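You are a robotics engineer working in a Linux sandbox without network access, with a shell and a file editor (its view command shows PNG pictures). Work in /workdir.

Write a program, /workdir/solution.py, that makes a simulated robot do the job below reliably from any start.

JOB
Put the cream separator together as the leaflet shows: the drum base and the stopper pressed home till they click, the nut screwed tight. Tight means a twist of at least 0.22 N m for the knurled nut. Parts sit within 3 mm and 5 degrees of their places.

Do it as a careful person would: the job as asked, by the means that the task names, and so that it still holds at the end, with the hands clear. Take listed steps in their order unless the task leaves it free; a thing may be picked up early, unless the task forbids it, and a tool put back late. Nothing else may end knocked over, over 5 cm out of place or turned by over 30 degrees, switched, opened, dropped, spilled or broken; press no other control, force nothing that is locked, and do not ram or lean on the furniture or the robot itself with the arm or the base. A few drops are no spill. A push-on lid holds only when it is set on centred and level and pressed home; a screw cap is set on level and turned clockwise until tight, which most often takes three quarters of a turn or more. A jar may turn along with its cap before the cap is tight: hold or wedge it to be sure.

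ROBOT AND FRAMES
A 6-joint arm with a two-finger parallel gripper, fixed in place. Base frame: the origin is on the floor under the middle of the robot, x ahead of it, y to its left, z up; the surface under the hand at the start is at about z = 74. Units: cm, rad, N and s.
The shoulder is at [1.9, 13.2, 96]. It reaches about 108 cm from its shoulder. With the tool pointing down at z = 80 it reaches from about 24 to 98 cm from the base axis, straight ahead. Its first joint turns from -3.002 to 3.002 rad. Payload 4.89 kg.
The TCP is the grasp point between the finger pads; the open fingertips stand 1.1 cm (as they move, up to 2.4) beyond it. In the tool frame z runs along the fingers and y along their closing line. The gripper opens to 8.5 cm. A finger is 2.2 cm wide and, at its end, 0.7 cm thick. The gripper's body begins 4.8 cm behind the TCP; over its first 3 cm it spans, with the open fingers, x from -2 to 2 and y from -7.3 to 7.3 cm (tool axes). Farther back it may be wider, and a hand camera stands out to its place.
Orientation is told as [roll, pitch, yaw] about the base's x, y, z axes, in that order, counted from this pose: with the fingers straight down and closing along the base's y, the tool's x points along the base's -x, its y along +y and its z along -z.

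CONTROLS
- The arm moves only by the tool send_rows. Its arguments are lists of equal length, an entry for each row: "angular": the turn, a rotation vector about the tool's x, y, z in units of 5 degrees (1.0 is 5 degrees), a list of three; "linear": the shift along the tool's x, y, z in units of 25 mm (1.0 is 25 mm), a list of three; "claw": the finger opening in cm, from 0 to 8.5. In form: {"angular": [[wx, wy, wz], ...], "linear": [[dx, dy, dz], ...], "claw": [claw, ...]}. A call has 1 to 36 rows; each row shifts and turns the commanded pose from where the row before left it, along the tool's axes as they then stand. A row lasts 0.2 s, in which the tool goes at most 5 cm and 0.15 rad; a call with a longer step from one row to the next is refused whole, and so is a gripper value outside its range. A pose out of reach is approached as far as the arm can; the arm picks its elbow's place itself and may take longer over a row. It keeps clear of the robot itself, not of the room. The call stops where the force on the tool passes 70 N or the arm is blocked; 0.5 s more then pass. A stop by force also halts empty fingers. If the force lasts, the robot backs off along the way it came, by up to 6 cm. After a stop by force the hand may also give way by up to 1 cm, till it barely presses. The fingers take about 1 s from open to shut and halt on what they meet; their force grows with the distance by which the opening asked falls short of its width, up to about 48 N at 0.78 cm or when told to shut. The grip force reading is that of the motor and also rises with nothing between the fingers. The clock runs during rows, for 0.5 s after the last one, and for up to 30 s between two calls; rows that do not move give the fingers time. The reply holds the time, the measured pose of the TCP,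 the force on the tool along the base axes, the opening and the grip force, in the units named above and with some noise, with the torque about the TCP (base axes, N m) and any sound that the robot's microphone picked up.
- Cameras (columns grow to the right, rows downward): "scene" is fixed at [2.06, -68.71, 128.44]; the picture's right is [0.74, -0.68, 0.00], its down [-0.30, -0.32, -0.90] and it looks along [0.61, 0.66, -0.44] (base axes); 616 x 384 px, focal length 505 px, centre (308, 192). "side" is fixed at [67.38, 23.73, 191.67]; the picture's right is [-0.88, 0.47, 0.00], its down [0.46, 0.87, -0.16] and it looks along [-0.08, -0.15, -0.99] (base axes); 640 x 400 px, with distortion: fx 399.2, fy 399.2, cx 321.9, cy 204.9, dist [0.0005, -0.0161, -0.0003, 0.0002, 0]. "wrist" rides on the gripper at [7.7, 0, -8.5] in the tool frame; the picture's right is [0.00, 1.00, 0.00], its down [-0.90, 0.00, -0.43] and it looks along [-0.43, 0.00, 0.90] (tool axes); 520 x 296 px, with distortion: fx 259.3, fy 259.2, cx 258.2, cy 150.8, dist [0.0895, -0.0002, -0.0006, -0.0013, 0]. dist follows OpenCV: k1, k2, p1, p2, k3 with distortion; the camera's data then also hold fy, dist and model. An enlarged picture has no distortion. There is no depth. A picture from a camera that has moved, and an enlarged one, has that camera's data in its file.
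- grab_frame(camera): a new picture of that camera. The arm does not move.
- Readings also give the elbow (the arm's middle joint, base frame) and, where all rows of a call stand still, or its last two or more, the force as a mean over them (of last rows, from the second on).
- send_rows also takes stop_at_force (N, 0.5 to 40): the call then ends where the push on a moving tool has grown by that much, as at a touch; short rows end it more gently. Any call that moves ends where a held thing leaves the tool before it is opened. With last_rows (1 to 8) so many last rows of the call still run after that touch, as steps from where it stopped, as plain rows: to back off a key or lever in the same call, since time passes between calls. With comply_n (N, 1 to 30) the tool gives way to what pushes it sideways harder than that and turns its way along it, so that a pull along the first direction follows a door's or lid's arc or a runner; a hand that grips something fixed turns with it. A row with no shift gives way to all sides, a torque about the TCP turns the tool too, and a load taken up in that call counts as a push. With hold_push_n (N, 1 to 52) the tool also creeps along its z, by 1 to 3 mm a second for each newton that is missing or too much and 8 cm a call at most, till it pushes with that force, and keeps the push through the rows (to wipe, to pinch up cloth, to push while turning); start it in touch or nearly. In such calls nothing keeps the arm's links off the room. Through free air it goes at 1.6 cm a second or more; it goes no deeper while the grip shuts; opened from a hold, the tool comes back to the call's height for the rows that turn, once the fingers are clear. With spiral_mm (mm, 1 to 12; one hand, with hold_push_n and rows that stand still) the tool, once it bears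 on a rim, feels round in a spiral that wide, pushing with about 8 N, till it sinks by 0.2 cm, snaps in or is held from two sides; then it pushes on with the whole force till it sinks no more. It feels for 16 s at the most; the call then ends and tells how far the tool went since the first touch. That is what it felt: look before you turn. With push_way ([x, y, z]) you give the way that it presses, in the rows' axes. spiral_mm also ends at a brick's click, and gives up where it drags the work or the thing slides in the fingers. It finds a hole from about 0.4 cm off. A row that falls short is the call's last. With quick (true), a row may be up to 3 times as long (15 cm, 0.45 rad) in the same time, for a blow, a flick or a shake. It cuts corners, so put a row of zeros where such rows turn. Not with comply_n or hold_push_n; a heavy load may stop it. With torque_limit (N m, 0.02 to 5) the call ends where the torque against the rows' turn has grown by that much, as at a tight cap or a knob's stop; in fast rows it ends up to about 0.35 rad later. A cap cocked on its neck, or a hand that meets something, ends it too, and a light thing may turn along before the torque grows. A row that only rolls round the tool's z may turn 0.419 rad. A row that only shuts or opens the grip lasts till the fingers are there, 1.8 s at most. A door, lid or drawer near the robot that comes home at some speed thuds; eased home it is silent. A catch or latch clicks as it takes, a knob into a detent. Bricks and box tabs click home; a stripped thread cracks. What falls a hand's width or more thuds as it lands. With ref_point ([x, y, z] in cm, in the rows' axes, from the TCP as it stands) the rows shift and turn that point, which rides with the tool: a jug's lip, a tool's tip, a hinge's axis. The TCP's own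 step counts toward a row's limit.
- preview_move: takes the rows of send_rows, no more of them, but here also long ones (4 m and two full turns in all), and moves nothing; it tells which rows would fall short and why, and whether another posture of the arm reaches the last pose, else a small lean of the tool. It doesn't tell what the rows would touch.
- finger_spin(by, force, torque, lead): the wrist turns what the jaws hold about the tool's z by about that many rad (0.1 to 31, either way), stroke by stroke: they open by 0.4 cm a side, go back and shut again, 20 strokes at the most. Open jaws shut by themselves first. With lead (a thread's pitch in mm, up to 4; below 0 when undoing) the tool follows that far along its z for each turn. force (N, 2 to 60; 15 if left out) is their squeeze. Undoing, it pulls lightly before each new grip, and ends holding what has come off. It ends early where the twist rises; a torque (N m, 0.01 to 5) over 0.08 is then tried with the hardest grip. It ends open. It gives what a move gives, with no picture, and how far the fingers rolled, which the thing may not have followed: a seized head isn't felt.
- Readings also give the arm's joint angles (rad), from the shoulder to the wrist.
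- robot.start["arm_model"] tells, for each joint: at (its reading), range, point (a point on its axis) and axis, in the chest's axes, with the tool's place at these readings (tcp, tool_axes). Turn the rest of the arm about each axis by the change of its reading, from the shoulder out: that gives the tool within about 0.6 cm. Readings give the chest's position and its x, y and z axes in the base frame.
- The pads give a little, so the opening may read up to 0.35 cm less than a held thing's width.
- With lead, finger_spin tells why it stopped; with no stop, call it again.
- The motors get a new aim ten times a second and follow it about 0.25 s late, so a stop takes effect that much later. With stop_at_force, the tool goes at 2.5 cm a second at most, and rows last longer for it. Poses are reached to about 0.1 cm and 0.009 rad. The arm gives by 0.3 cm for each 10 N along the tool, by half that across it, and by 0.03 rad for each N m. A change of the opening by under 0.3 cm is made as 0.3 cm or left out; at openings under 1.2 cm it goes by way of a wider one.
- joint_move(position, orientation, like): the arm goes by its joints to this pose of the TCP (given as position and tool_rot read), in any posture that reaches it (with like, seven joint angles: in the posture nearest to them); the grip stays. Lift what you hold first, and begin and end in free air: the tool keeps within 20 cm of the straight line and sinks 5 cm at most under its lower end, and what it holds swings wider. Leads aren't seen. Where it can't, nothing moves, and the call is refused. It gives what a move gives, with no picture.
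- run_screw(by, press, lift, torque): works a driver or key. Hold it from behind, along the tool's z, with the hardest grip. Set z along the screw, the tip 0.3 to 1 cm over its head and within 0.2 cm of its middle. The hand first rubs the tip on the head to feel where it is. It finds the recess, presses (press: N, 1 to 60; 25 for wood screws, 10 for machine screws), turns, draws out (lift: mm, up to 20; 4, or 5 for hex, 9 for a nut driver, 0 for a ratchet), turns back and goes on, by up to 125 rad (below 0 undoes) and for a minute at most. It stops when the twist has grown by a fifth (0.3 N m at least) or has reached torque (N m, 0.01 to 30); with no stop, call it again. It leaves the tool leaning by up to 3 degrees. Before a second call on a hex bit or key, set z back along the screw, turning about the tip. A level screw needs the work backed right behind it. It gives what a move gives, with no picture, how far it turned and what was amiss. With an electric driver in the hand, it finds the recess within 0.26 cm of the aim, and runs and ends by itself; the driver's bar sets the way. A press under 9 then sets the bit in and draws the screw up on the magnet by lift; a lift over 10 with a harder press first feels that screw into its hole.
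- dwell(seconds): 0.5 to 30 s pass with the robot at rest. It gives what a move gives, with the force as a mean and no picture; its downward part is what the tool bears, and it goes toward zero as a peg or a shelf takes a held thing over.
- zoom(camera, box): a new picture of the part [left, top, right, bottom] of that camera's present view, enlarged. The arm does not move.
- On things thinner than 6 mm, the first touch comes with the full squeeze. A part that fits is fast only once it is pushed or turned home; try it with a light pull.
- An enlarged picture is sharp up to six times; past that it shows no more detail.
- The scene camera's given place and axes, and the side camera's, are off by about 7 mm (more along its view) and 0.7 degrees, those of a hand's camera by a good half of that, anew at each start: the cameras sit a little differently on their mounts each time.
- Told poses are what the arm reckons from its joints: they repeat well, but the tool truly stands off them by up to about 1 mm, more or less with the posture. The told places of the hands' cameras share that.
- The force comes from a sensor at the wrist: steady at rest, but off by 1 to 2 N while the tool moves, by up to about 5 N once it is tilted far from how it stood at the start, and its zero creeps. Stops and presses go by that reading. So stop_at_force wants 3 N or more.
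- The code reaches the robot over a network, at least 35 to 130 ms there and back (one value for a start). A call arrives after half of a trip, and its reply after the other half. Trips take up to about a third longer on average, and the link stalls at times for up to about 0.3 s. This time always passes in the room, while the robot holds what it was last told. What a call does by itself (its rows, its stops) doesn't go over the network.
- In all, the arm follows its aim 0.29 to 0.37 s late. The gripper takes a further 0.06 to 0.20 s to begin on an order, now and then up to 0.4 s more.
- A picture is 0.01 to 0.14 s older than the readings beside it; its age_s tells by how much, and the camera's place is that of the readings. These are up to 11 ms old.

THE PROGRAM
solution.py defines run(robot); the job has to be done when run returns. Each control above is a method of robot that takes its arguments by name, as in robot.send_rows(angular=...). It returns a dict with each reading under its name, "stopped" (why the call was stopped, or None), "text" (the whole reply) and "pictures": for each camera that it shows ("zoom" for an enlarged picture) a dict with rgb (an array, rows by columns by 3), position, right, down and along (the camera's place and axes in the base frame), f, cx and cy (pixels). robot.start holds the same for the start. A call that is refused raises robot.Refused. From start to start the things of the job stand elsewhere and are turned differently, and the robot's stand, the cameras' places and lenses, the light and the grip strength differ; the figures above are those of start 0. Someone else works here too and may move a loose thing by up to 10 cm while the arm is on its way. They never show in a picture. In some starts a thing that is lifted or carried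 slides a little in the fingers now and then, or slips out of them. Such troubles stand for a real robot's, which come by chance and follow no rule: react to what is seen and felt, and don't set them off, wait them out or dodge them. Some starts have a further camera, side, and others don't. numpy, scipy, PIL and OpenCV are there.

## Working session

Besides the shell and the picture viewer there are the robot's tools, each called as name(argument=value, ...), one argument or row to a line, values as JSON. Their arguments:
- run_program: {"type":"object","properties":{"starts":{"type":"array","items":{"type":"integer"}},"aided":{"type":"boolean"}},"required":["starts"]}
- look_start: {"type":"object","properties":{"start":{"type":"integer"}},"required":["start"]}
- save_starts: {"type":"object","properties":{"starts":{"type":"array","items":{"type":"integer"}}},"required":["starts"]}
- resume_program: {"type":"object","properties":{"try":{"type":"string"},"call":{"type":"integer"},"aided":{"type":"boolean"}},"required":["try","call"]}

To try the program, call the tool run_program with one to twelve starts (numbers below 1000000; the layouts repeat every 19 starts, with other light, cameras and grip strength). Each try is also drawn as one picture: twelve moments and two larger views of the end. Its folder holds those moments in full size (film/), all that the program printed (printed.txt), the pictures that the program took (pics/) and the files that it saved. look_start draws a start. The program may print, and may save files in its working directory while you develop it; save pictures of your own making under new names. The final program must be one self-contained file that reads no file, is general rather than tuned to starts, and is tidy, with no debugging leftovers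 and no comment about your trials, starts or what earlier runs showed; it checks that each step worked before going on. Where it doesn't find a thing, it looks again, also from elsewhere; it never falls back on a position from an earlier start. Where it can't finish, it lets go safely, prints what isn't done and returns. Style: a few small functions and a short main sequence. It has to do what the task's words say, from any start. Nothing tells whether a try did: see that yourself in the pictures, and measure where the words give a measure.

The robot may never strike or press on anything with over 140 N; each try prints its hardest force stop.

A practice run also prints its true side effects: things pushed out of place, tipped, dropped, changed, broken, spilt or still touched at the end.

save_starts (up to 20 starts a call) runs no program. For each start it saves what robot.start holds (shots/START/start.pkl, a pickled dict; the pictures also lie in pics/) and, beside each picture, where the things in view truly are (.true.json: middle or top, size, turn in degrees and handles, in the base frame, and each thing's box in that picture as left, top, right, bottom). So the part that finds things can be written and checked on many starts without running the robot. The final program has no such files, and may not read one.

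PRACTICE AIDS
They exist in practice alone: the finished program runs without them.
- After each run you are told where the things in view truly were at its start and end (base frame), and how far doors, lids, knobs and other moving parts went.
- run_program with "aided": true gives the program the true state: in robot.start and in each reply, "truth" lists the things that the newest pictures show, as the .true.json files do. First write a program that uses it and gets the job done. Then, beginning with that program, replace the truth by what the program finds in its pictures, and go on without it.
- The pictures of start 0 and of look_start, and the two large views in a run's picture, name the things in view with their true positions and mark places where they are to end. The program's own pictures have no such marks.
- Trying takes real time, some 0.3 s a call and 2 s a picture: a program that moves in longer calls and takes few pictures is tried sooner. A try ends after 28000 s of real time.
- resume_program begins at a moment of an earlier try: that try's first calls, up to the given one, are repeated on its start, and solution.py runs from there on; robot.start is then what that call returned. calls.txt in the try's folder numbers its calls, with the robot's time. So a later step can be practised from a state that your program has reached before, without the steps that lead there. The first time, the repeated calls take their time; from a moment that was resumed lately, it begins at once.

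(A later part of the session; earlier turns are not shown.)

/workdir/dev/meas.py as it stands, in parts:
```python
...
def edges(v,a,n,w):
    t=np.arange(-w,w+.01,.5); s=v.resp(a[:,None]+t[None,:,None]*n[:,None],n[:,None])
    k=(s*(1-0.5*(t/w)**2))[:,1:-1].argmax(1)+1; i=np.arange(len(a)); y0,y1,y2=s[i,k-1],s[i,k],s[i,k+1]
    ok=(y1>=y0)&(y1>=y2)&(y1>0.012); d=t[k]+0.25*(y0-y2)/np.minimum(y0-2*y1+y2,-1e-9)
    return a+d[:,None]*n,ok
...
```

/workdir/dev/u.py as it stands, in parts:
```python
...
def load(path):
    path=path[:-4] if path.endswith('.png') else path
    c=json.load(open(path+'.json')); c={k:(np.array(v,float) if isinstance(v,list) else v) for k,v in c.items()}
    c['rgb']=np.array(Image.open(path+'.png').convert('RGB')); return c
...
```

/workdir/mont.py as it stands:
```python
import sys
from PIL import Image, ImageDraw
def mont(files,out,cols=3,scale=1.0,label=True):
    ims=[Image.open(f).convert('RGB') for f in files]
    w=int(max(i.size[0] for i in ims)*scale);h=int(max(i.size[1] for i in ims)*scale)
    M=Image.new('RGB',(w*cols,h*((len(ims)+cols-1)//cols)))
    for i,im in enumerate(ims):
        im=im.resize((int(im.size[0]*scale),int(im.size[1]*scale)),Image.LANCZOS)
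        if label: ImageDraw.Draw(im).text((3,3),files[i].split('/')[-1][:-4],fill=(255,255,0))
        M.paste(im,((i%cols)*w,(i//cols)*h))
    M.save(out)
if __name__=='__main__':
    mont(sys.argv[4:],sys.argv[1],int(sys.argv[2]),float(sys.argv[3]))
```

View /workdir/runs/006_start0/film.png

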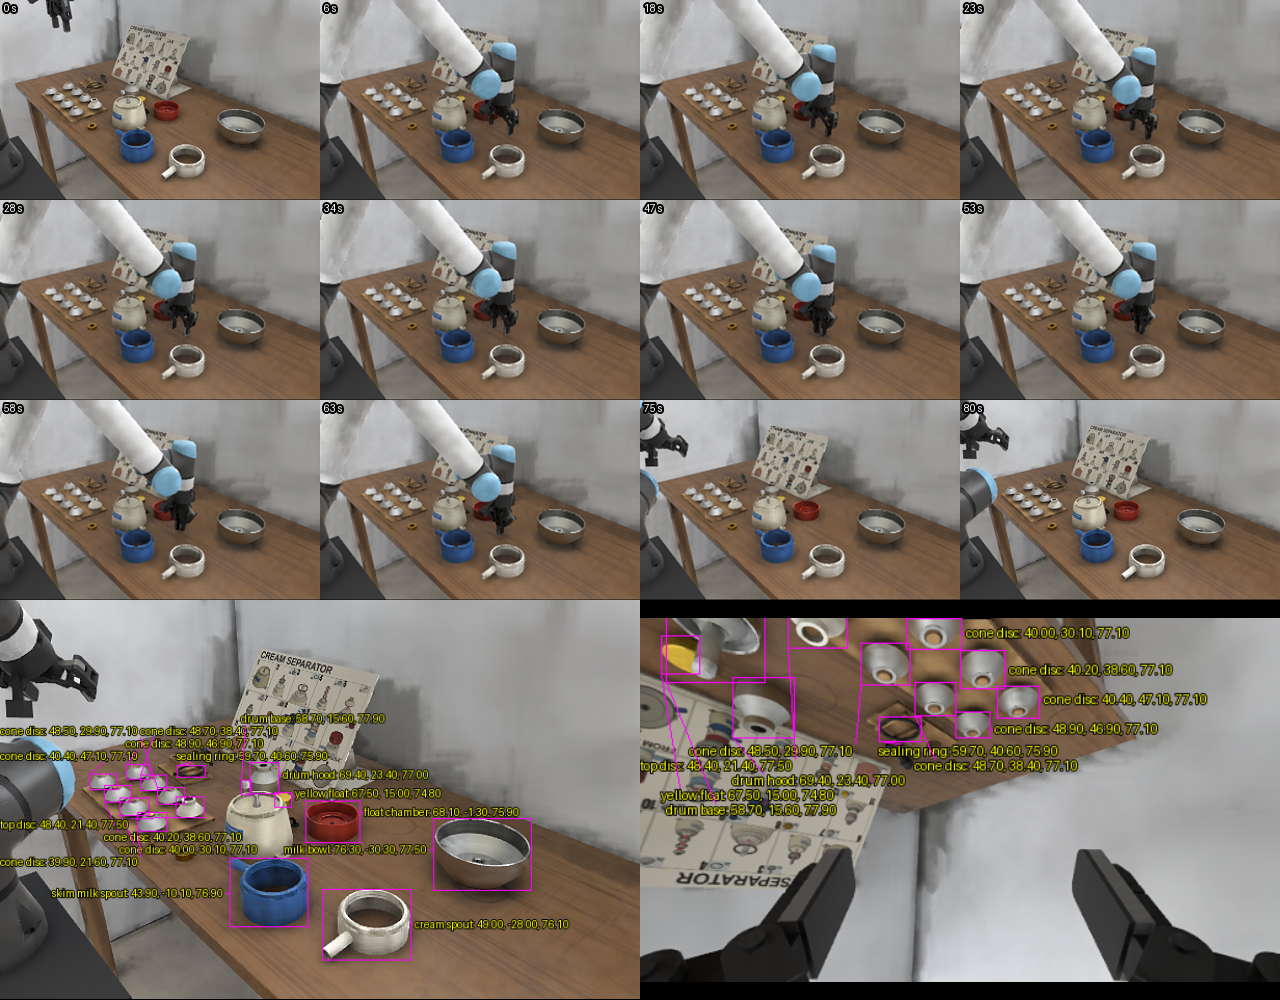

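```bash
cd /workdir; python3 - <<'E'
import pickle, numpy as np, json, cv2
from PIL import Image
tiles=[]
for s in range(19):
    d=pickle.load(open(f'shots/{s}/start.pkl','rb')); m=d['arm_model']
    t=json.load(open(f'shots/{s}/pics/000_side.true.json'))['things']
    b=np.array(m['point'][0][:2])
    rr=sorted([(round(float(np.linalg.norm(np.array(x['centre'][:2])-b)),1),x['name']) for x in t])
    print(s,m['point'][0],m['range'][4],m['range'][6],rr[0],rr[-3:])
    c=d['pictures']['side']
    X,Y=np.meshgrid(np.arange(120,20,-.3),np.arange(75,-75,-.3),indexing='ij')
    P=np.stack([X,Y,0*X+76],-1)-c['position']; z=P@c['along']
    u=P@c['right']/z*c['f']+c['cx']; v=P@c['down']/z*c['f']+c['cy']
    im=cv2.remap(c['rgb'],u.astype('f'),v.astype('f'),cv2.INTER_CUBIC); cv2.putText(im,str(s),(5,20),0,.7,(255,255,0),2); tiles.append(im)
tiles.append(0*tiles[0])
Image.fromarray(np.vstack([np.hstack(tiles[i:i+4]) for i in range(0,20,4)])).save('pics/a.png')
E
```

```text
0 [6.0, 0.0, 0.0] [-1.15192, 4.76475] [-3.05433, 3.05433] (39.2, 'skim milk spout') [(67.3, 'sealing ring'), (67.6, 'drum hood'), (76.6, 'milk bowl')]
1 [6.0, 0.0, 0.0] [-1.15192, 4.76475] [-3.05433, 3.05433] (35.3, 'yellow float') [(64.4, 'cone disc'), (65.9, 'sealing ring'), (71.1, 'milk bowl')]
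2 [6.0, 0.0, 0.0] [-1.15192, 4.76475] [-3.05433, 3.05433] (32.8, 'cone disc') [(62.8, 'float chamber'), (76.3, 'yellow float'), (78.2, 'milk bowl')]
3 [6.0, 0.0, 0.0] [-1.15192, 4.76475] [-3.05433, 3.05433] (37.8, 'skim milk spout') [(67.2, 'sealing ring'), (76.0, 'milk bowl'), (79.8, 'yellow float')]
4 [6.0, 0.0, 0.0] [-1.15192, 4.76475] [-3.05433, 3.05433] (49.7, 'cone disc') [(77.6, 'float chamber'), (80.4, 'drum hood'), (89.1, 'milk bowl')]
5 [6.0, 0.0, 0.0] [-1.15192, 4.76475] [-3.05433, 3.05433] (40.5, 'cone disc') [(69.4, 'sealing ring'), (76.6, 'float chamber'), (86.0, 'milk bowl')]
6 [6.0, 0.0, 0.0] [-1.15192, 4.76475] [-3.05433, 3.05433] (41.0, 'cone disc') [(71.3, 'sealing ring'), (74.8, 'milk bowl'), (77.5, 'yellow float')]
7 [6.0, 0.0, 0.0] [-1.15192, 4.76475] [-3.05433, 3.05433] (40.2, 'float chamber') [(69.0, 'drum hood'), (75.1, 'milk bowl'), (76.8, 'yellow float')]
8 [6.0, 0.0, 0.0] [-1.15192, 4.76475] [-3.05433, 3.05433] (48.6, 'cone disc') [(77.2, 'sealing ring'), (87.5, 'float chamber'), (93.0, 'milk bowl')]
9 [6.0, 0.0, 0.0] [-1.15192, 4.76475] [-3.05433, 3.05433] (40.7, 'cone disc') [(70.6, 'sealing ring'), (74.4, 'milk bowl'), (76.0, 'float chamber')]
10 [6.0, 0.0, 0.0] [-1.15192, 4.76475] [-3.05433, 3.05433] (37.6, 'cone disc') [(70.3, 'float chamber'), (74.2, 'yellow float'), (82.9, 'milk bowl')]
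11 [6.0, 0.0, 0.0] [-1.15192, 4.76475] [-3.05433, 3.05433] (44.0, 'float chamber') [(73.2, 'yellow float'), (74.3, 'drum hood'), (85.7, 'milk bowl')]
12 [6.0, 0.0, 0.0] [-1.15192, 4.76475] [-3.05433, 3.05433] (48.0, 'cone disc') [(75.9, 'sealing ring'), (84.5, 'milk bowl'), (92.8, 'drum hood')]
13 [6.0, 0.0, 0.0] [-1.15192, 4.76475] [-3.05433, 3.05433] (35.9, 'drum base') [(67.1, 'sealing ring'), (67.4, 'milk bowl'), (75.3, 'float chamber')]
14 [6.0, 0.0, 0.0] [-1.15192, 4.76475] [-3.05433, 3.05433] (40.5, 'cone disc') [(76.9, 'cream spout'), (78.5, 'yellow float'), (88.9, 'milk bowl')]
15 [6.0, 0.0, 0.0] [-1.15192, 4.76475] [-3.05433, 3.05433] (45.6, 'cone disc') [(79.1, 'yellow float'), (85.3, 'float chamber'), (89.1, 'milk bowl')]
16 [6.0, 0.0, 0.0] [-1.15192, 4.76475] [-3.05433, 3.05433] (40.8, 'drum base') [(72.3, 'yellow float'), (74.3, 'milk bowl'), (80.9, 'sealing ring')]
17 [6.0, 0.0, 0.0] [-1.15192, 4.76475] [-3.05433, 3.05433] (55.1, 'drum base') [(87.5, 'yellow float'), (87.9, 'float chamber'), (103.9, 'milk bowl')]
18 [6.0, 0.0, 0.0] [-1.15192, 4.76475] [-3.05433, 3.05433] (50.0, 'cone disc') [(75.8, 'sealing ring'), (81.3, 'milk bowl'), (86.9, 'yellow float')]
```

View /workdir/pics/a.png

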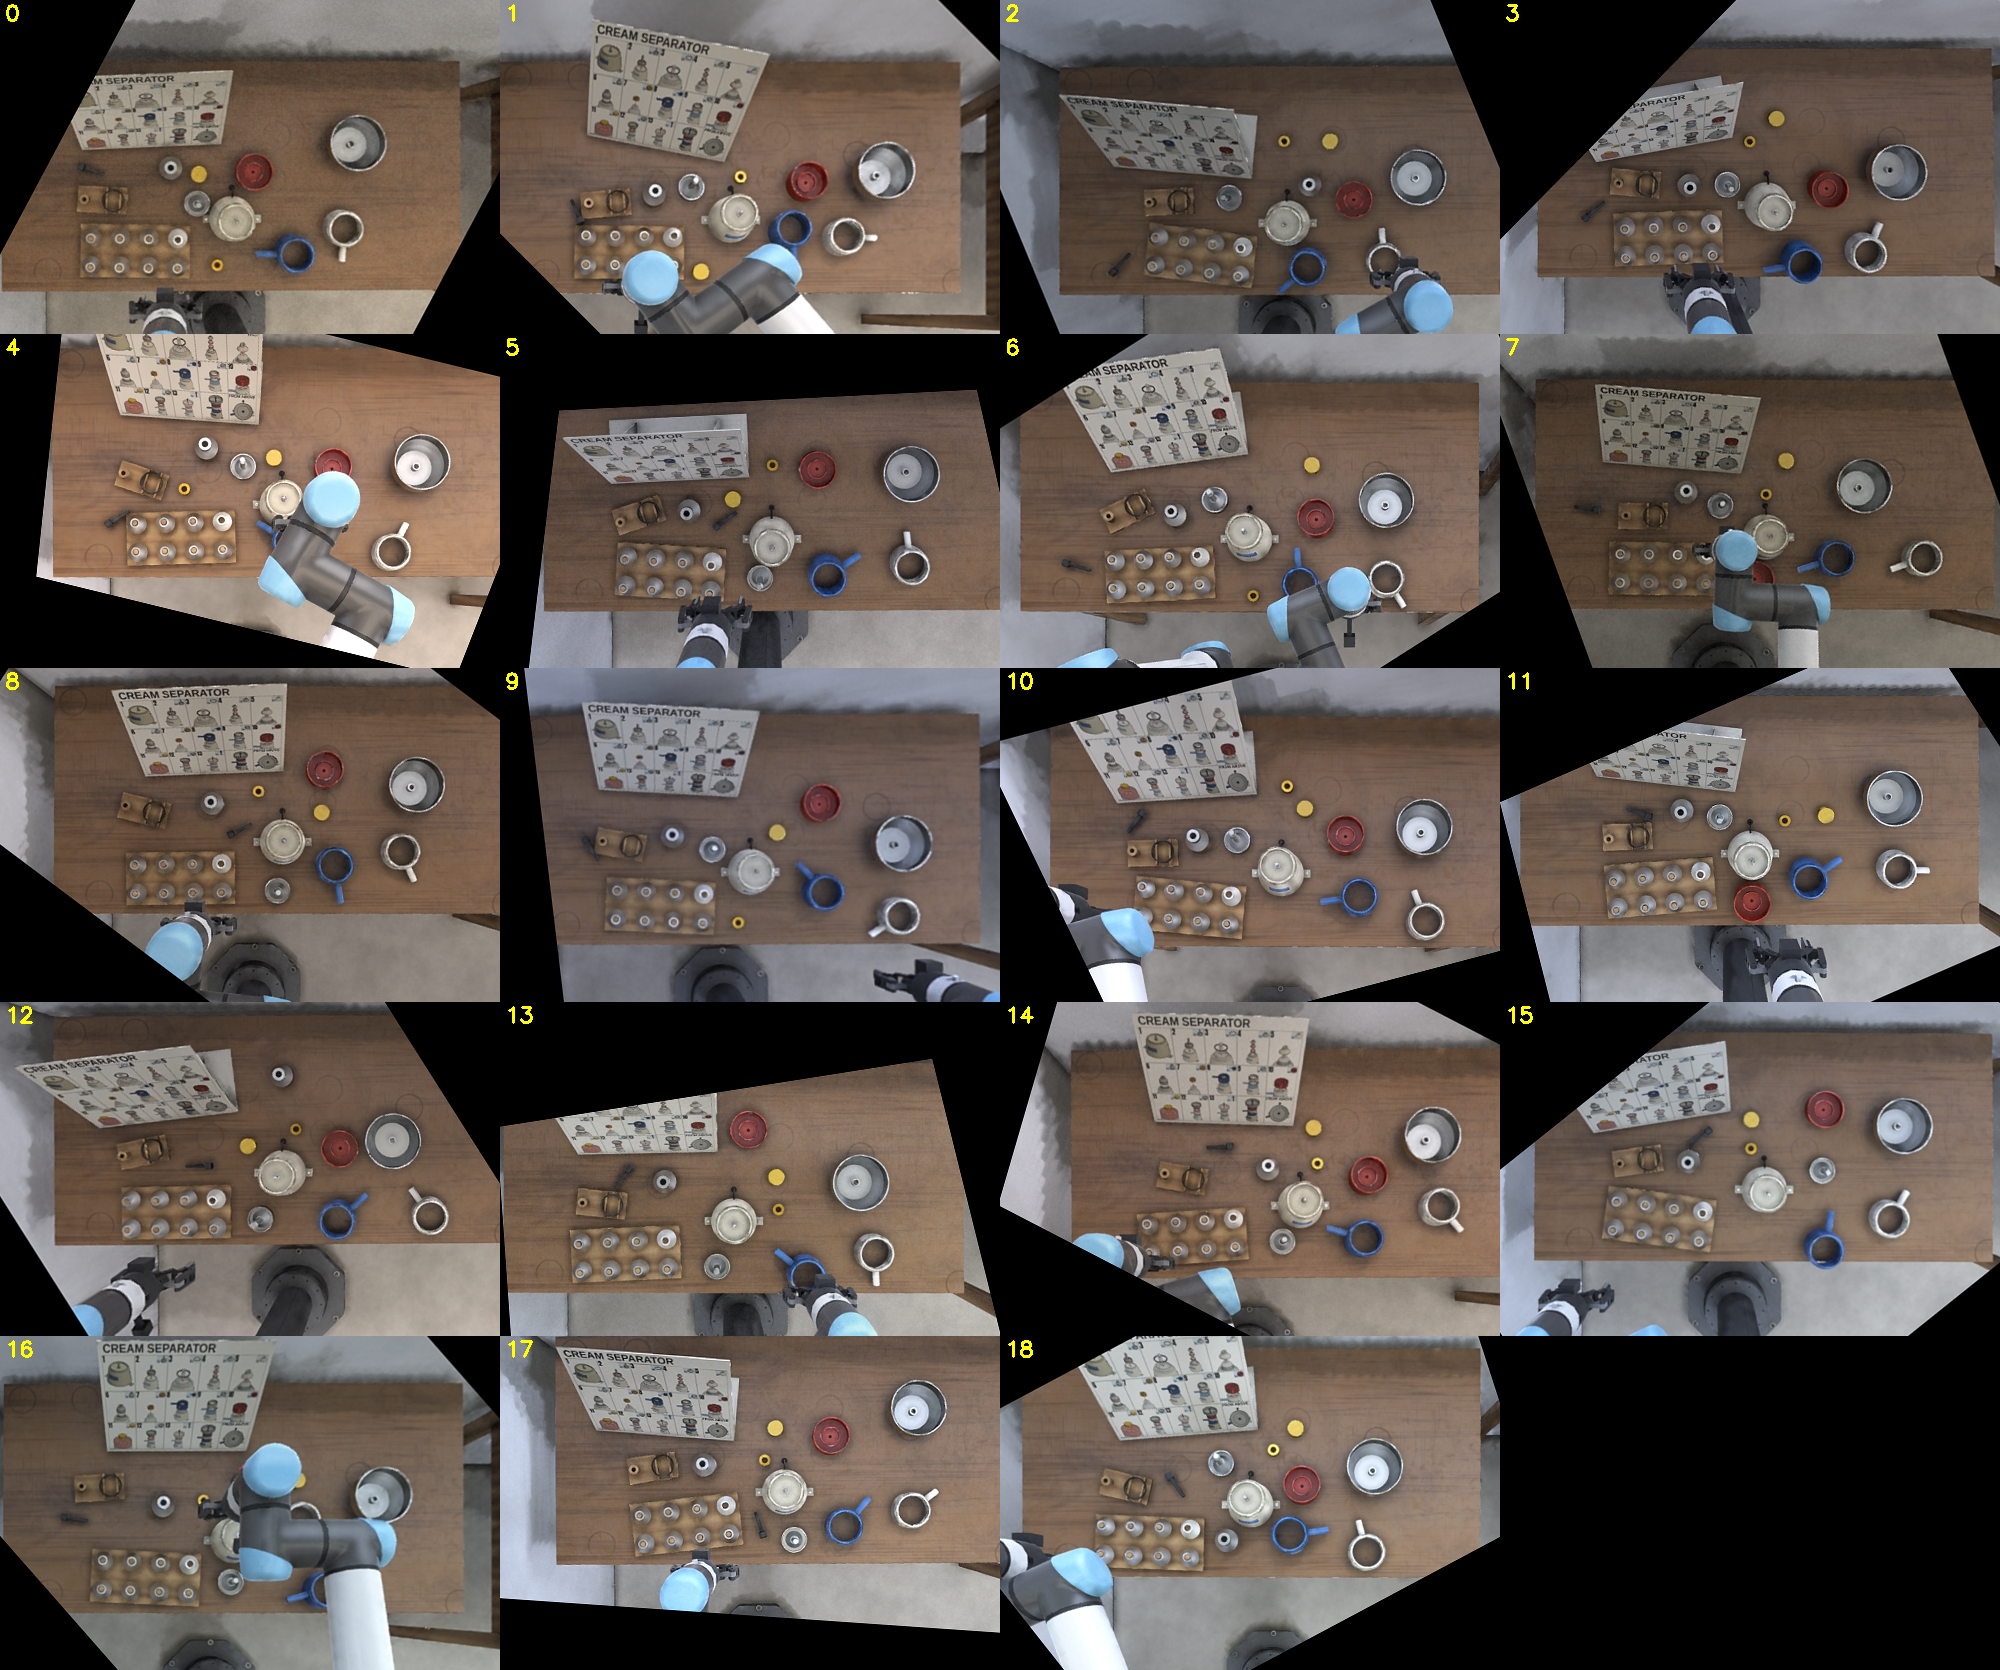

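```bash
cd /workdir; mkdir -p src; cat > src/a_arm.py <<'E'
"""Assembles the cream separator. Units: cm, rad, N. Poses are 4x4 matrices in the base frame."""
from types import SimpleNamespace

import cv2
import numpy as np
from scipy.spatial.transform import Rotation

UP = np.array([0.0, 0.0, 1.0])
FINGERS_DOWN = np.diag([-1.0, 1.0, -1.0, 1.0])


class Trouble(Exception):
    """A step did not work out."""


# ---------------------------------------------------------------- geometry

def pose(at=(0, 0, 0), yaw=0.0, pitch=0.0, roll=0.0):
    T = np.eye(4)
    T[:3, :3] = Rotation.from_euler("xyz", [roll, pitch, yaw]).as_matrix()
    T[:3, 3] = at
    return T


def tool_pose(at, yaw=0.0, pitch=0.0, roll=0.0):
    return pose(at, yaw, pitch, roll) @ FINGERS_DOWN


def nudge(step):
    """The pose for a shift (first three numbers) and a rotation vector (last three)."""
    T = pose(step[:3])
    T[:3, :3] = Rotation.from_rotvec(step[3:]).as_matrix()
    return T


def shifted(T, by):
    return pose(by) @ T


def apply(T, points):
    return np.asarray(points, float) @ T[:3, :3].T + T[:3, 3]


def inverse(T):
    return np.linalg.inv(T)


def unit(v):
    return v / np.maximum(np.linalg.norm(v, axis=-1, keepdims=True), 1e-12)


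def wrap(angle):
    return (angle + np.pi) % (2 * np.pi) - np.pi


def lean(T):
    """Angle between a pose's z axis and the vertical."""
    return np.arccos(np.clip(T[2, 2], -1, 1))


def heading(T):
    return np.arctan2(T[1, 0], T[0, 0])


def apart(A, B):
    """Horizontal distance between two poses."""
    return np.linalg.norm(A[:2, 3] - B[:2, 3])


def tip_reach(width):
    """How far the fingertips stand beyond the TCP at this opening."""
    return np.interp(width, [0, 1.2, 2.5, 4, 5.5, 7, 8.5], [2.41, 2.45, 2.41, 2.27, 2.03, 1.66, 1.1])


# ---------------------------------------------------------------- arm

class Arm:
    FLANGE, WRIST_LINK, SIDESTEP, UPPER, FORE = 24.2, 10.0, 13.4, 42.5, 39.2

    def __init__(self, robot):
        self.robot = robot
        self.shoulder = np.add(robot.start["chest position"], robot.start["arm_model"]["point"][0])
        self.claw = min(robot.start["width"], 8.5)
        self.heard = ""
        self.read(robot.start)

    def read(self, reply):
        roll, pitch, yaw = reply["tool_rot"]
        self.T = tool_pose(reply["position"], yaw, pitch, roll)
        self.width = reply["width"]
        self.force = np.array(reply.get("mean force", reply["force"]), float)
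        self.reply = reply
        self.heard += reply["text"]
        return reply

    def posture(self, T):
        """Where the arm's joints stand for a tool pose, and whether it is in easy reach."""
        x, y, z, at = T[:3].T
        wrist = at - self.FLANGE * z
        off = wrist - self.shoulder
        radius = np.hypot(*off[:2])
        swing = np.arctan2(off[1], off[0]) - np.arcsin(min(self.SIDESTEP / radius, 1))
        ahead, left = np.array([np.cos(swing), np.sin(swing), 0]), np.array([-np.sin(swing), np.cos(swing), 0])
        link = unit(np.cross(z, left))
        knuckle = wrist - self.WRIST_LINK * link
        span = knuckle - self.SIDESTEP * left - self.shoulder
        length = np.linalg.norm(span)
        rise = np.arctan2(span[2], span @ ahead) + np.arccos(
            np.clip((self.UPPER ** 2 + length ** 2 - self.FORE ** 2) / (2 * self.UPPER * length), -1, 1))
        spin = np.arctan2(y @ link, -x @ link)
        return SimpleNamespace(
            swing=swing, spin=spin, stretch=length,
            chain=[self.shoulder + self.UPPER * (np.cos(rise) * ahead + np.sin(rise) * UP), self.shoulder + span, knuckle, wrist],
            ok=24 < length < self.UPPER + self.FORE - 1 and span @ ahead > 14 and abs(spin) < 2.9 and abs(z @ left) < 0.9)

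    def angles(self, T):
        """Yaw, pitch and roll of a tool pose, with the yaw counted within the wrist's travel."""
        roll, pitch, yaw = Rotation.from_matrix((T @ FINGERS_DOWN)[:3, :3]).as_euler("xyz")
        stand = self.posture(T)
        return np.array([stand.swing - stand.spin + wrap(yaw - stand.swing + stand.spin), pitch, roll])

    def way(self, A, B, step, swing=0.13):
        """Evenly spaced poses from A (left out) to B."""
        a, b = np.r_[A[:3, 3], self.angles(A)], np.r_[B[:3, 3], self.angles(B)]
        count = int(np.ceil(max(np.linalg.norm((b - a)[:3]) / step, np.abs((b - a)[3:]).sum() / swing, 1)))
        return [tool_pose(q[:3], *q[3:]) for q in np.linspace(a, b, count + 1)[1:]]

    def follow(self, poses, **options):
        """Sends the poses as rows; returns why the arm stopped early, or None."""
        steps = [inverse(A) @ B for A, B in zip([self.T] + poses, poses)]
        for first in range(0, len(steps), 36):
            batch = steps[first:first + 36]
            reply = self.read(self.robot.send_rows(
                linear=[(S[:3, 3] / 2.5).tolist() for S in batch],
                angular=[(Rotation.from_matrix(S[:3, :3]).as_rotvec(degrees=True) / 5).tolist() for S in batch],
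                claw=[float(self.claw)] * len(batch), **options))
            if reply["stopped"]:
                return reply["stopped"]
        return None

    def move(self, *goals, step=4.0):
        """Goes through the goals in free air and comes to rest."""
        poses = [self.T]
        for goal in goals:
            poses += self.way(poses[-1], goal, step)
        stopped = self.follow(poses[1:] + [goals[-1]] * 2)
        if stopped:
            raise Trouble("the arm was stopped on its way: " + stopped)

    def settle(self, goal):
        """Takes out the small error that a move leaves."""
        for _ in range(4):
            error = inverse(self.T) @ goal
            if np.linalg.norm(error[:3, 3]) < 0.025 and Rotation.from_matrix(error[:3, :3]).magnitude() < 0.005:
                return
            self.move(goal)

    def feel(self, goal, force=5.0, step=0.5):
        """Goes toward the goal until something is touched; tells whether it was."""
        return bool(self.follow(self.way(self.T, goal, step), stop_at_force=force))

    def grip(self, claw):
        self.claw = float(np.clip(claw, 0, 8.5))
        self.follow([self.T])
        return self.width

    def rest(self, seconds=0.6):
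        self.read(self.robot.dwell(seconds=seconds))
E
cat > src/b_eye.py <<'E'


# ---------------------------------------------------------------- camera

class View:
    """An undistorted picture of the wrist camera."""

    def __init__(self, picture, eye):
        self.eye, self.rgb, self.f = eye, picture["rgb"], picture["f"]
        self.centre = np.array([picture["cx"], picture["cy"]]) - 0.5
        self.told = camera_pose(picture)
        self.tool, self.width = eye.arm.T, eye.arm.width
        smooth = cv2.GaussianBlur(np.sqrt(self.rgb.astype(np.float32) / 255), (0, 0), 0.8)
        self.gradient = [cv2.Sobel(smooth, cv2.CV_32F, *order) / 8 for order in ((1, 0), (0, 1))]
        self.cache = {}

    @property
    def T(self):
        return self.told @ self.eye.correction

    def project(self, points):
        local = apply(inverse(self.T), points)
        return local[..., :2] / np.maximum(local[..., 2:], 1e-3) * self.f + self.centre

    def inside(self, uv, margin=2):
        return np.all((uv > margin) & (uv < np.array(self.rgb.shape[1::-1]) - 1 - margin), axis=-1)

    def trace(self, points, tangents):
        """Pixels and picture normals of points on edges."""
        uv = self.project(points)
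        along = unit(self.project(points + 0.01 * tangents) - uv)
        return uv, along[..., ::-1] * [1, -1]

    def contrast(self, uv, normals):
        """Strength of the edge with the given normal at each pixel (rows of pixels, one normal a row)."""
        gx, gy = (cv2.remap(g, uv.astype(np.float32), None, cv2.INTER_LINEAR) for g in self.gradient)
        nx, ny = normals[:, None, :1], normals[:, None, 1:]
        return np.maximum(np.linalg.norm(gx * nx + gy * ny, axis=-1) - np.linalg.norm(gy * nx - gx * ny, axis=-1), 0)

    def edge_offsets(self, uv, normals, reach):
        """How far along each normal the nearest clear edge lies; NaN where there is none."""
        t = np.arange(-reach - 0.5, reach + 0.6, 0.5)
        strength = self.contrast(uv[:, None] + t[:, None] * normals[:, None], normals)
        low, mid, high = strength[:, :-2], strength[:, 1:-1], strength[:, 2:]
        peaks = (mid >= low) & (mid > high) & (mid > 0.006)
        rows, best = np.arange(len(uv)), (peaks * np.sqrt(mid) * (1 - 0.6 * (t[1:-1] / t[-1]) ** 2)).argmax(1)
        low, mid, high = low[rows, best], mid[rows, best], high[rows, best]
        offsets = t[best + 1] + 0.25 * (low - high) / np.minimum(low - 2 * mid + high, -1e-9)
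        return np.where(peaks[rows, best], offsets, np.nan)

    def edge_maps(self, slack):
        """Thin edges sorted into eight directions, each spread over `slack` pixels."""
        if slack not in self.cache:
            gx, gy = self.gradient
            xx, yy, xy = (gx * gx).sum(2), (gy * gy).sum(2), (gx * gy).sum(2)
            angle, size = 0.5 * np.arctan2(2 * xy, xx - yy), np.sqrt(np.hypot(xx - yy, 2 * xy))
            v, u = np.indices(size.shape, dtype=np.float32)
            beside = [cv2.remap(size, u + s * np.cos(angle), v + s * np.sin(angle), cv2.INTER_LINEAR) for s in (-1, 1)]
            strength = np.clip(size / 0.02 - 0.2, 0, 1) * (size >= np.maximum(*beside))
            spread = np.ones((2 * slack + 1,) * 2, np.uint8)
            self.cache[slack] = np.stack([cv2.GaussianBlur(cv2.dilate(
                strength * (np.cos(2 * angle - k * np.pi / 4) > 0.75), spread), (0, 0), 0.7 * slack) for k in range(8)])
        return self.cache[slack]

    def behind_fingers(self, points):
        """Which points the gripper hides."""
        eye, local = apply(inverse(self.tool), self.T[:3, 3]), apply(inverse(self.tool), points)
        hidden = np.zeros(len(points), bool)
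        for x in np.linspace(-1.3, 1.3, 6):
            part = (x - eye[0]) / np.minimum(local[:, 0] - eye[0], -1e-6)
            at = eye + part[:, None] * (local - eye)
            back, out = tip_reach(self.width) - at[:, 2], np.abs(at[:, 1]) - self.width / 2
            hidden |= (part < 1) & (back > -0.15) & (out > -0.08) & (out < np.interp(back, [1.2, 1.8, 4, 6], [0.9, 1.7, 2.4, 7]))
        return hidden


def camera_pose(picture):
    T = pose(picture["position"])
    T[:3, :3] = Rotation.from_matrix(np.array([picture["right"], picture["down"], picture["along"]]).T).as_matrix()
    return T


class Eye:
    """The wrist camera, with the correction of its told mounting."""

    def __init__(self, arm):
        self.arm, self.lens = arm, arm.robot.start["pictures"]["wrist"]
        self.size = np.array(self.lens["rgb"].shape[1::-1])
        self.mount = inverse(arm.T) @ camera_pose(self.lens)
        self.correction = np.eye(4)

    def zoom(self, box):
        reply = self.arm.robot.zoom(camera="wrist", box=[int(round(b)) for b in box])
        return View(reply["pictures"]["zoom"], self)

    def close_up(self, points):
        """The largest sharp picture that holds the points."""
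        local = apply(inverse(self.arm.T @ self.mount @ self.correction), points)
        uv = local[:, :2] / np.maximum(local[:, 2:], 1) * self.lens["f"] + [self.lens["cx"], self.lens["cy"]]
        low, high = np.clip(uv.min(0), 0, self.size), np.clip(uv.max(0), 0, self.size)
        span = self.size * np.clip(((high - low) / self.size).max(), 1 / 6, 1)
        corner = np.clip((low + high - span) / 2, 0, self.size - span)
        return self.zoom(np.r_[corner, corner + span])

    def wide(self):
        """The part of the picture that the fingers leave free."""
        return self.zoom(np.r_[0.2, 0, 0.8, 0.6] * np.tile(self.size, 2))

    def aimed(self, target, distance, yaw, slant):
        """The tool pose that puts the target in the middle of the wide picture, seen at a slant from the vertical."""
        sight = self.mount[:3, :3] @ unit(np.array([0, -0.24, 1]))
        T = tool_pose((0, 0, 0), yaw, np.arctan2(-sight[0], sight[2]) - slant)
        return shifted(T, target - apply(T, self.mount[:3, 3] + distance * sight))
E
cat > dev/e5.py <<'E'
import pickle
def run(robot):
    arm = Arm(robot); eye = Eye(arm); log = []
    arm.grip(8.5)
    arm.move(shifted(arm.T, [0,0,115-arm.T[2,3]]))
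    for i, y in enumerate((-48, -16, 16, 48)):
        for x in (45, 68, 90)[::1 if i % 2 else -1]:
            tgt = np.array([x, y, 74.]); yaw = np.arctan2(y, x-6)*0.3
            for slant in np.arange(0, 1, 0.05):
                T = eye.aimed(tgt, 56, yaw, slant)
                if arm.posture(T).ok: break
            arm.move(T)
            r = robot.zoom(camera="wrist", box=[104,0,416,178])
            log.append((r["pictures"]["zoom"], arm.T, arm.width, r.get("truth")))
    pickle.dump((robot.start, log), open("log.pkl", "wb"))
    st = arm.posture(arm.T); print(round(st.swing,3), round(st.spin,3), st.chain[0].round(1), arm.reply["joint angles"], arm.reply["elbow"])
E
cat src/a_arm.py src/b_eye.py dev/e5.py > solution.py
```

```text
(no output)
```

run_program(
  starts=[17],
  aided=true,
)

```text
start 17: the program ran to its end; ended at 31 s after 26 calls; force stops 0; side effects: none; picture: runs/007_start17/film.png
truly, at the start (base frame, cm): sealing ring middle [82.0, 26.6, 75.9], turned -82.0 degrees; cone disc middle [58.7, 32.0, 77.1], turned -84.0 degrees; cone disc middle [59.6, 23.5, 77.1], turned -84.0 degrees; cone disc middle [60.5, 15.1, 77.1], turned -84.0 degrees; cone disc middle [61.5, 6.6, 77.1], turned -84.0 degrees; cone disc middle [67.1, 32.9, 77.1], turned -84.0 degrees; cone disc middle [68.1, 24.5, 77.1], turned -84.0 degrees; cone disc middle [69.0, 16.0, 77.1], turned -84.0 degrees; top disc middle [69.9, 7.6, 77.5], turned -84.0 degrees; drum hood middle [82.1, 14.1, 77.0], turned -67.0 degrees; skim milk spout middle [65.7, -29.5, 76.9], turned -42.0 degrees; cream spout middle [69.5, -49.7, 76.1], turned -54.0 degrees; float chamber middle [90.6, -23.9, 75.9], turned 15.0 degrees; yellow float middle [93.2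, -7.3, 74.8], turned 154.0 degrees; milk bowl middle [97.8, -48.6, 77.5], turned -65.0 degrees; drum base middle [59.6, -12.8, 77.9], turned 45.0 degrees
truly, at the end (base frame, cm): sealing ring middle [82.0, 26.6, 75.9], turned -82.0 degrees; cone disc middle [58.7, 32.0, 77.1], turned -84.0 degrees; cone disc middle [59.6, 23.5, 77.1], turned -84.0 degrees; cone disc middle [60.5, 15.1, 77.1], turned -84.0 degrees; cone disc middle [61.5, 6.6, 77.1], turned -84.0 degrees; cone disc middle [67.1, 32.9, 77.1], turned -84.0 degrees; cone disc middle [68.1, 24.5, 77.1], turned -84.0 degrees; cone disc middle [69.0, 16.0, 77.1], turned -84.0 degrees; top disc middle [69.9, 7.6, 77.5], turned -84.0 degrees; drum hood middle [82.1, 14.1, 77.0], turned -67.0 degrees; skim milk spout middle [65.7, -29.5, 76.9], turned -42.0 degrees; cream spout middle [69.5, -49.7, 76.1], turned -54.0 degrees; float chamber middle [90.6, -23.9, 75.9], turned 15.0 degrees; yellow float middle [93.2, -7.3, 74.8], turned 154.0 degrees; milk bowl middle [97.8, -48.6, 77.5], turned -65.0 degrees; drum base middle [59.6, -12.8, 77.9], turned 45.0 degrees
0.441 0.278 [ 32.8  12.7 126.4] [0.442, 0.775, 0.0, 0.466, 1.475, 1.635, 0.278] [32.58, 13.28, 126.4]
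```

```bash
cd /workdir; python3 mont.py pics/a.png 3 0.9 runs/007_start17/pics/0*_zoom.png
```

```text
(no output)
```

View /workdir/pics/a.png

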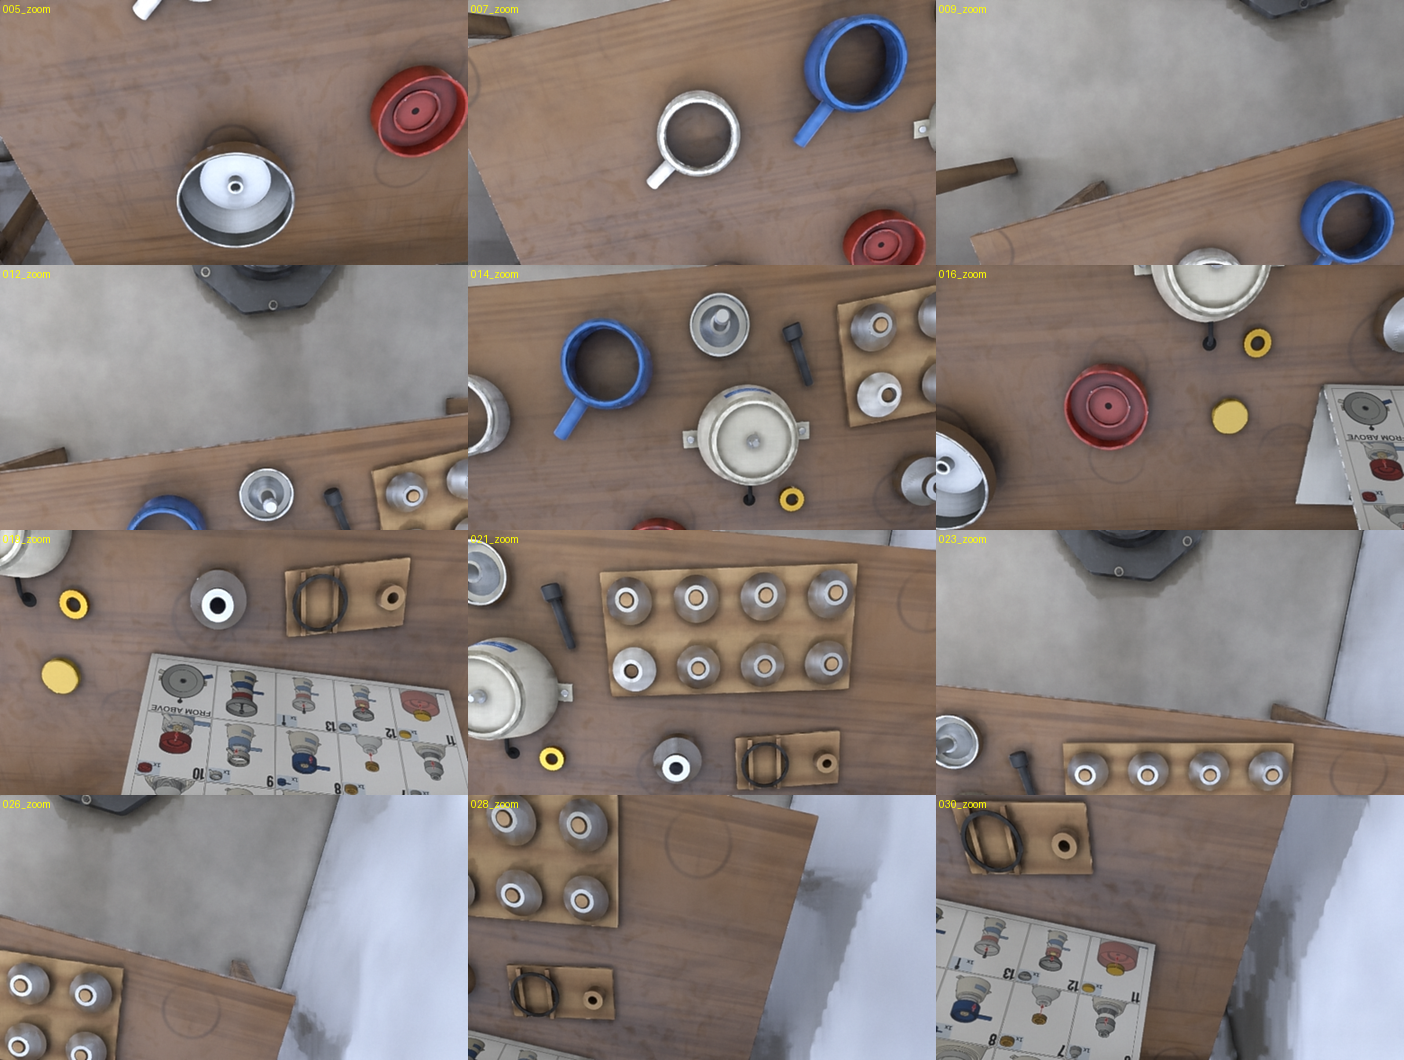

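```bash
cd /workdir; cat > dev/e6.py <<'E'
import pickle
def box(P, s): return np.array(P)+np.array([[a,b,c] for a in(-s,s) for b in (-s,s) for c in (-s/3,s/3)])
def run(robot):
    arm = Arm(robot); eye = Eye(arm); log = []
    def shot(n, tgt, d, yaw, slant, s):
        T = eye.aimed(np.array(tgt,float), d, yaw, slant); print(n, arm.posture(T).ok, T[:3,3].round(1))
        arm.move(T); arm.settle(T)
        v = eye.close_up(box(tgt, s)); log.append((n, dict(rgb=v.rgb, f=v.f, cx=v.centre[0]+.5, cy=v.centre[1]+.5, position=v.told[:3,3], right=v.told[:3,0], down=v.told[:3,1], along=v.told[:3,2])))
    def scene(P, h):
        c = robot.start["pictures"]["scene"]; d = np.array(P)-c["position"]; z = d@c["along"]
        u, v = c["cx"]+c["f"]*(d@c["right"])/z, c["cy"]+c["f"]*(d@c["down"])/z; h = h*c["f"]/z
        log.append(("scene", robot.zoom(camera="scene", box=[int(u-h*1.6), int(v-h), int(u+h*1.6), int(v+h)])["pictures"]["zoom"], arm.T, arm.width))
    for yaw, w in ((0.83,8.5),(0.83,0.5),(0.83-1.571,8.5)):
        arm.claw = w; arm.move(tool_pose([52,-14,95], yaw)); scene([52,-14,102], 12)
    arm.claw = 8.5
    for k in range(6):
        G = tool_pose([52+k*.3,-14+(k%2)*2,100-k], 0.1*k); arm.move(G); e=[(arm.T[:3,3]-G[:3,3]).round(2), (arm.angles(arm.T)-arm.angles(G)).round(3)]
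        for j in range(3): arm.move(G); e+=[(arm.T[:3,3]-G[:3,3]).round(2), (arm.angles(arm.T)-arm.angles(G)).round(3)]
        print(*e)
    arm.move(tool_pose([52,0,108]))
    for yaw, sl in ((0,0),(0,0.9),(-1.4,0.7)): shot("skim", [43.9,-7,77], 34, yaw, sl, 5)
    for yaw, sl in ((0,0),(1.2,0.9),(-1.4,0.7)): shot("cream", [45,-28,77], 34, yaw, sl, 5)
    arm.move(tool_pose([52,0,108]))
    for yaw, sl in ((-0.3,0),(-0.3,0.9),(1.2,0.7)): shot("stopper", [69,48.4,75], 32, yaw, sl, 3.5)
    arm.move(tool_pose([52,20,115]))
    for yaw, sl in ((0,0.9),(0.5,0.7),(-0.3,0.5)): shot("leaflet", [84,33,86], 55, yaw, sl, 22)
    shot("above", [80,15.5,79], 30, 0, 1.1, 3.5)
    pickle.dump(log, open("log.pkl", "wb"))
E
cat src/a_arm.py src/b_eye.py dev/e6.py > solution.py
```

```text
(no output)
```

run_program(
  starts=[0],
)

```text
start 0: the program ran to its end; ended at 162 s after 109 calls; force stops 0; side effects: none; picture: runs/008_start0/film.png
truly, at the start (base frame, cm): sealing ring middle [59.7, 40.6, 75.9], turned -94.0 degrees; cone disc middle [40.4, 47.1, 77.1], turned -91.0 degrees; cone disc middle [40.2, 38.6, 77.1], turned -91.0 degrees; cone disc middle [40.0, 30.1, 77.1], turned -91.0 degrees; cone disc middle [39.9, 21.6, 77.1], turned -91.0 degrees; cone disc middle [48.9, 46.9, 77.1], turned -91.0 degrees; cone disc middle [48.7, 38.4, 77.1], turned -91.0 degrees; cone disc middle [48.5, 29.9, 77.1], turned -91.0 degrees; top disc middle [48.4, 21.4, 77.5], turned -91.0 degrees; drum hood middle [69.4, 23.4, 77.0], turned -169.0 degrees; skim milk spout middle [43.9, -10.1, 76.9], turned 91.0 degrees; cream spout middle [49.0, -28.0, 76.1], turned 180.0 degrees; float chamber middle [68.1, -1.3, 75.9], turned -83.0 degrees;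 yellow float middle [67.5, 15.0, 74.8], turned 91.0 degrees; milk bowl middle [76.3, -30.3, 77.5], turned -106.0 degrees; drum base middle [58.7, 15.6, 77.9], turned 100.0 degrees
truly, at the end (base frame, cm): sealing ring middle [59.7, 40.6, 75.9], turned -94.0 degrees; cone disc middle [40.4, 47.1, 77.1], turned -91.0 degrees; cone disc middle [40.2, 38.6, 77.1], turned -91.0 degrees; cone disc middle [40.0, 30.1, 77.1], turned -91.0 degrees; cone disc middle [39.9, 21.6, 77.1], turned -91.0 degrees; cone disc middle [48.9, 46.9, 77.1], turned -91.0 degrees; cone disc middle [48.7, 38.4, 77.1], turned -91.0 degrees; cone disc middle [48.5, 29.9, 77.1], turned -91.0 degrees; top disc middle [48.4, 21.4, 77.5], turned -91.0 degrees; drum hood middle [69.4, 23.4, 77.0], turned -169.0 degrees; skim milk spout middle [43.9, -10.1, 76.9], turned 91.0 degrees; cream spout middle [49.0, -28.0, 76.1], turned 180.0 degrees; float chamber middle [68.1, -1.3, 75.9], turned -83.0 degrees; yellow float middle [67.5, 15.0, 74.8], turned 91.0 degrees; milk bowl middle [76.3, -30.3, 77.5], turned -106.0 degrees; drum base middle [58.7, 15.6, 77.9], turned 100.0 degrees
[-0.01 -0.06 -0.03] [-0.002 -0.002  0.004] [ 0.06  0.   -0.04] [-0.002  0.005 -0.002] [ 0.05 -0.01  0.09] [-0.001 -0.002  0.004] [-0.09  0.   -0.03] [-0.001 -0.002 -0.009]
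[ 0.06  0.03 -0.01] [0.003 0.    0.004] [-0.02 -0.05 -0.03] [0.003 0.    0.004] [0.04 0.04 0.  ] [-0.006  0.     0.003] [-0.03 -0.02 -0.01] [ 0.003  0.002 -0.011]
[0.02 0.02 0.01] [-0.003  0.     0.004] [0.02 0.02 0.01] [0.006 0.    0.003] [-0.05 -0.05  0.02] [-0.003 -0.005 -0.004] [0.02 0.04 0.  ] [-0.003  0.     0.003]
[-0.05 -0.07 -0.02] [0.004 0.006 0.   ] [ 0.06  0.06 -0.01] [0.004 0.006 0.   ] [ 0.01  0.   -0.02] [-0.005 -0.007 -0.002] [ 0.02 -0.01 -0.02] [-0.005 -0.004  0.005]
[-0.05  0.    0.08] [ 0.003  0.002 -0.007] [-0.05  0.   -0.02] [0.003 0.005 0.002] [ 0.09  0.02 -0.03] [ 0.003 -0.003  0.005] [-0.03  0.04 -0.02] [-0.002  0.002 -0.004]
[ 0.02 -0.06  0.04] [ 0.    -0.002  0.   ] [-0.07 -0.02  0.02] [-0.    -0.002  0.   ] [ 0.05  0.01 -0.03] [-0.    -0.002  0.   ] [ 0.05  0.01 -0.03] [-0.    -0.002  0.   ]
skim True [ 49.7  -7.  101.1]
skim False [28.6 -7.  96.5]
skim True [42.   4.  99.1]
cream True [ 50.8 -28.  101.1]
cream True [ 39.5 -42.3  96.5]
cream True [ 43.1 -17.   99.1]
stopper True [74.5 46.7 97.1]
stopper True [55.9 52.4 93.2]
stopper True [65.5 39.2 95.6]
leaflet True [ 52.3  33.  118.5]
leaflet True [ 62.4  21.2 124.2]
leaflet True [ 68.2  37.9 128.3]
above True [64.7 15.5 93.2]
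```

```bash
cd /workdir; python3 mont.py pics/a.png 4 0.8 runs/008_start0/pics/*_zoom.png; cat > dev/e7.py <<'E'
def run(robot):
    arm = Arm(robot)
    arm.move(tool_pose([52,-14,100], 0.5))
    def go(lin, ang, n):
        out=[]
        for k in range(n):
            r=robot.send_rows(linear=[lin,[0,0,0]], angular=[ang,[0,0,0]], claw=[8.5]*2); out.append(np.r_[r["position"], np.array(r["tool_rot"])*10])
        print(np.array(out).T.round(2).tolist())
    go([0.008,0,0],[0,0,0],14)
    go([0,0,0.008],[0,0,0],10)
    go([0,0,0],[0,0.02,0],10)
E
cat src/a_arm.py src/b_eye.py dev/e7.py > solution.py
```

```text
(no output)
```

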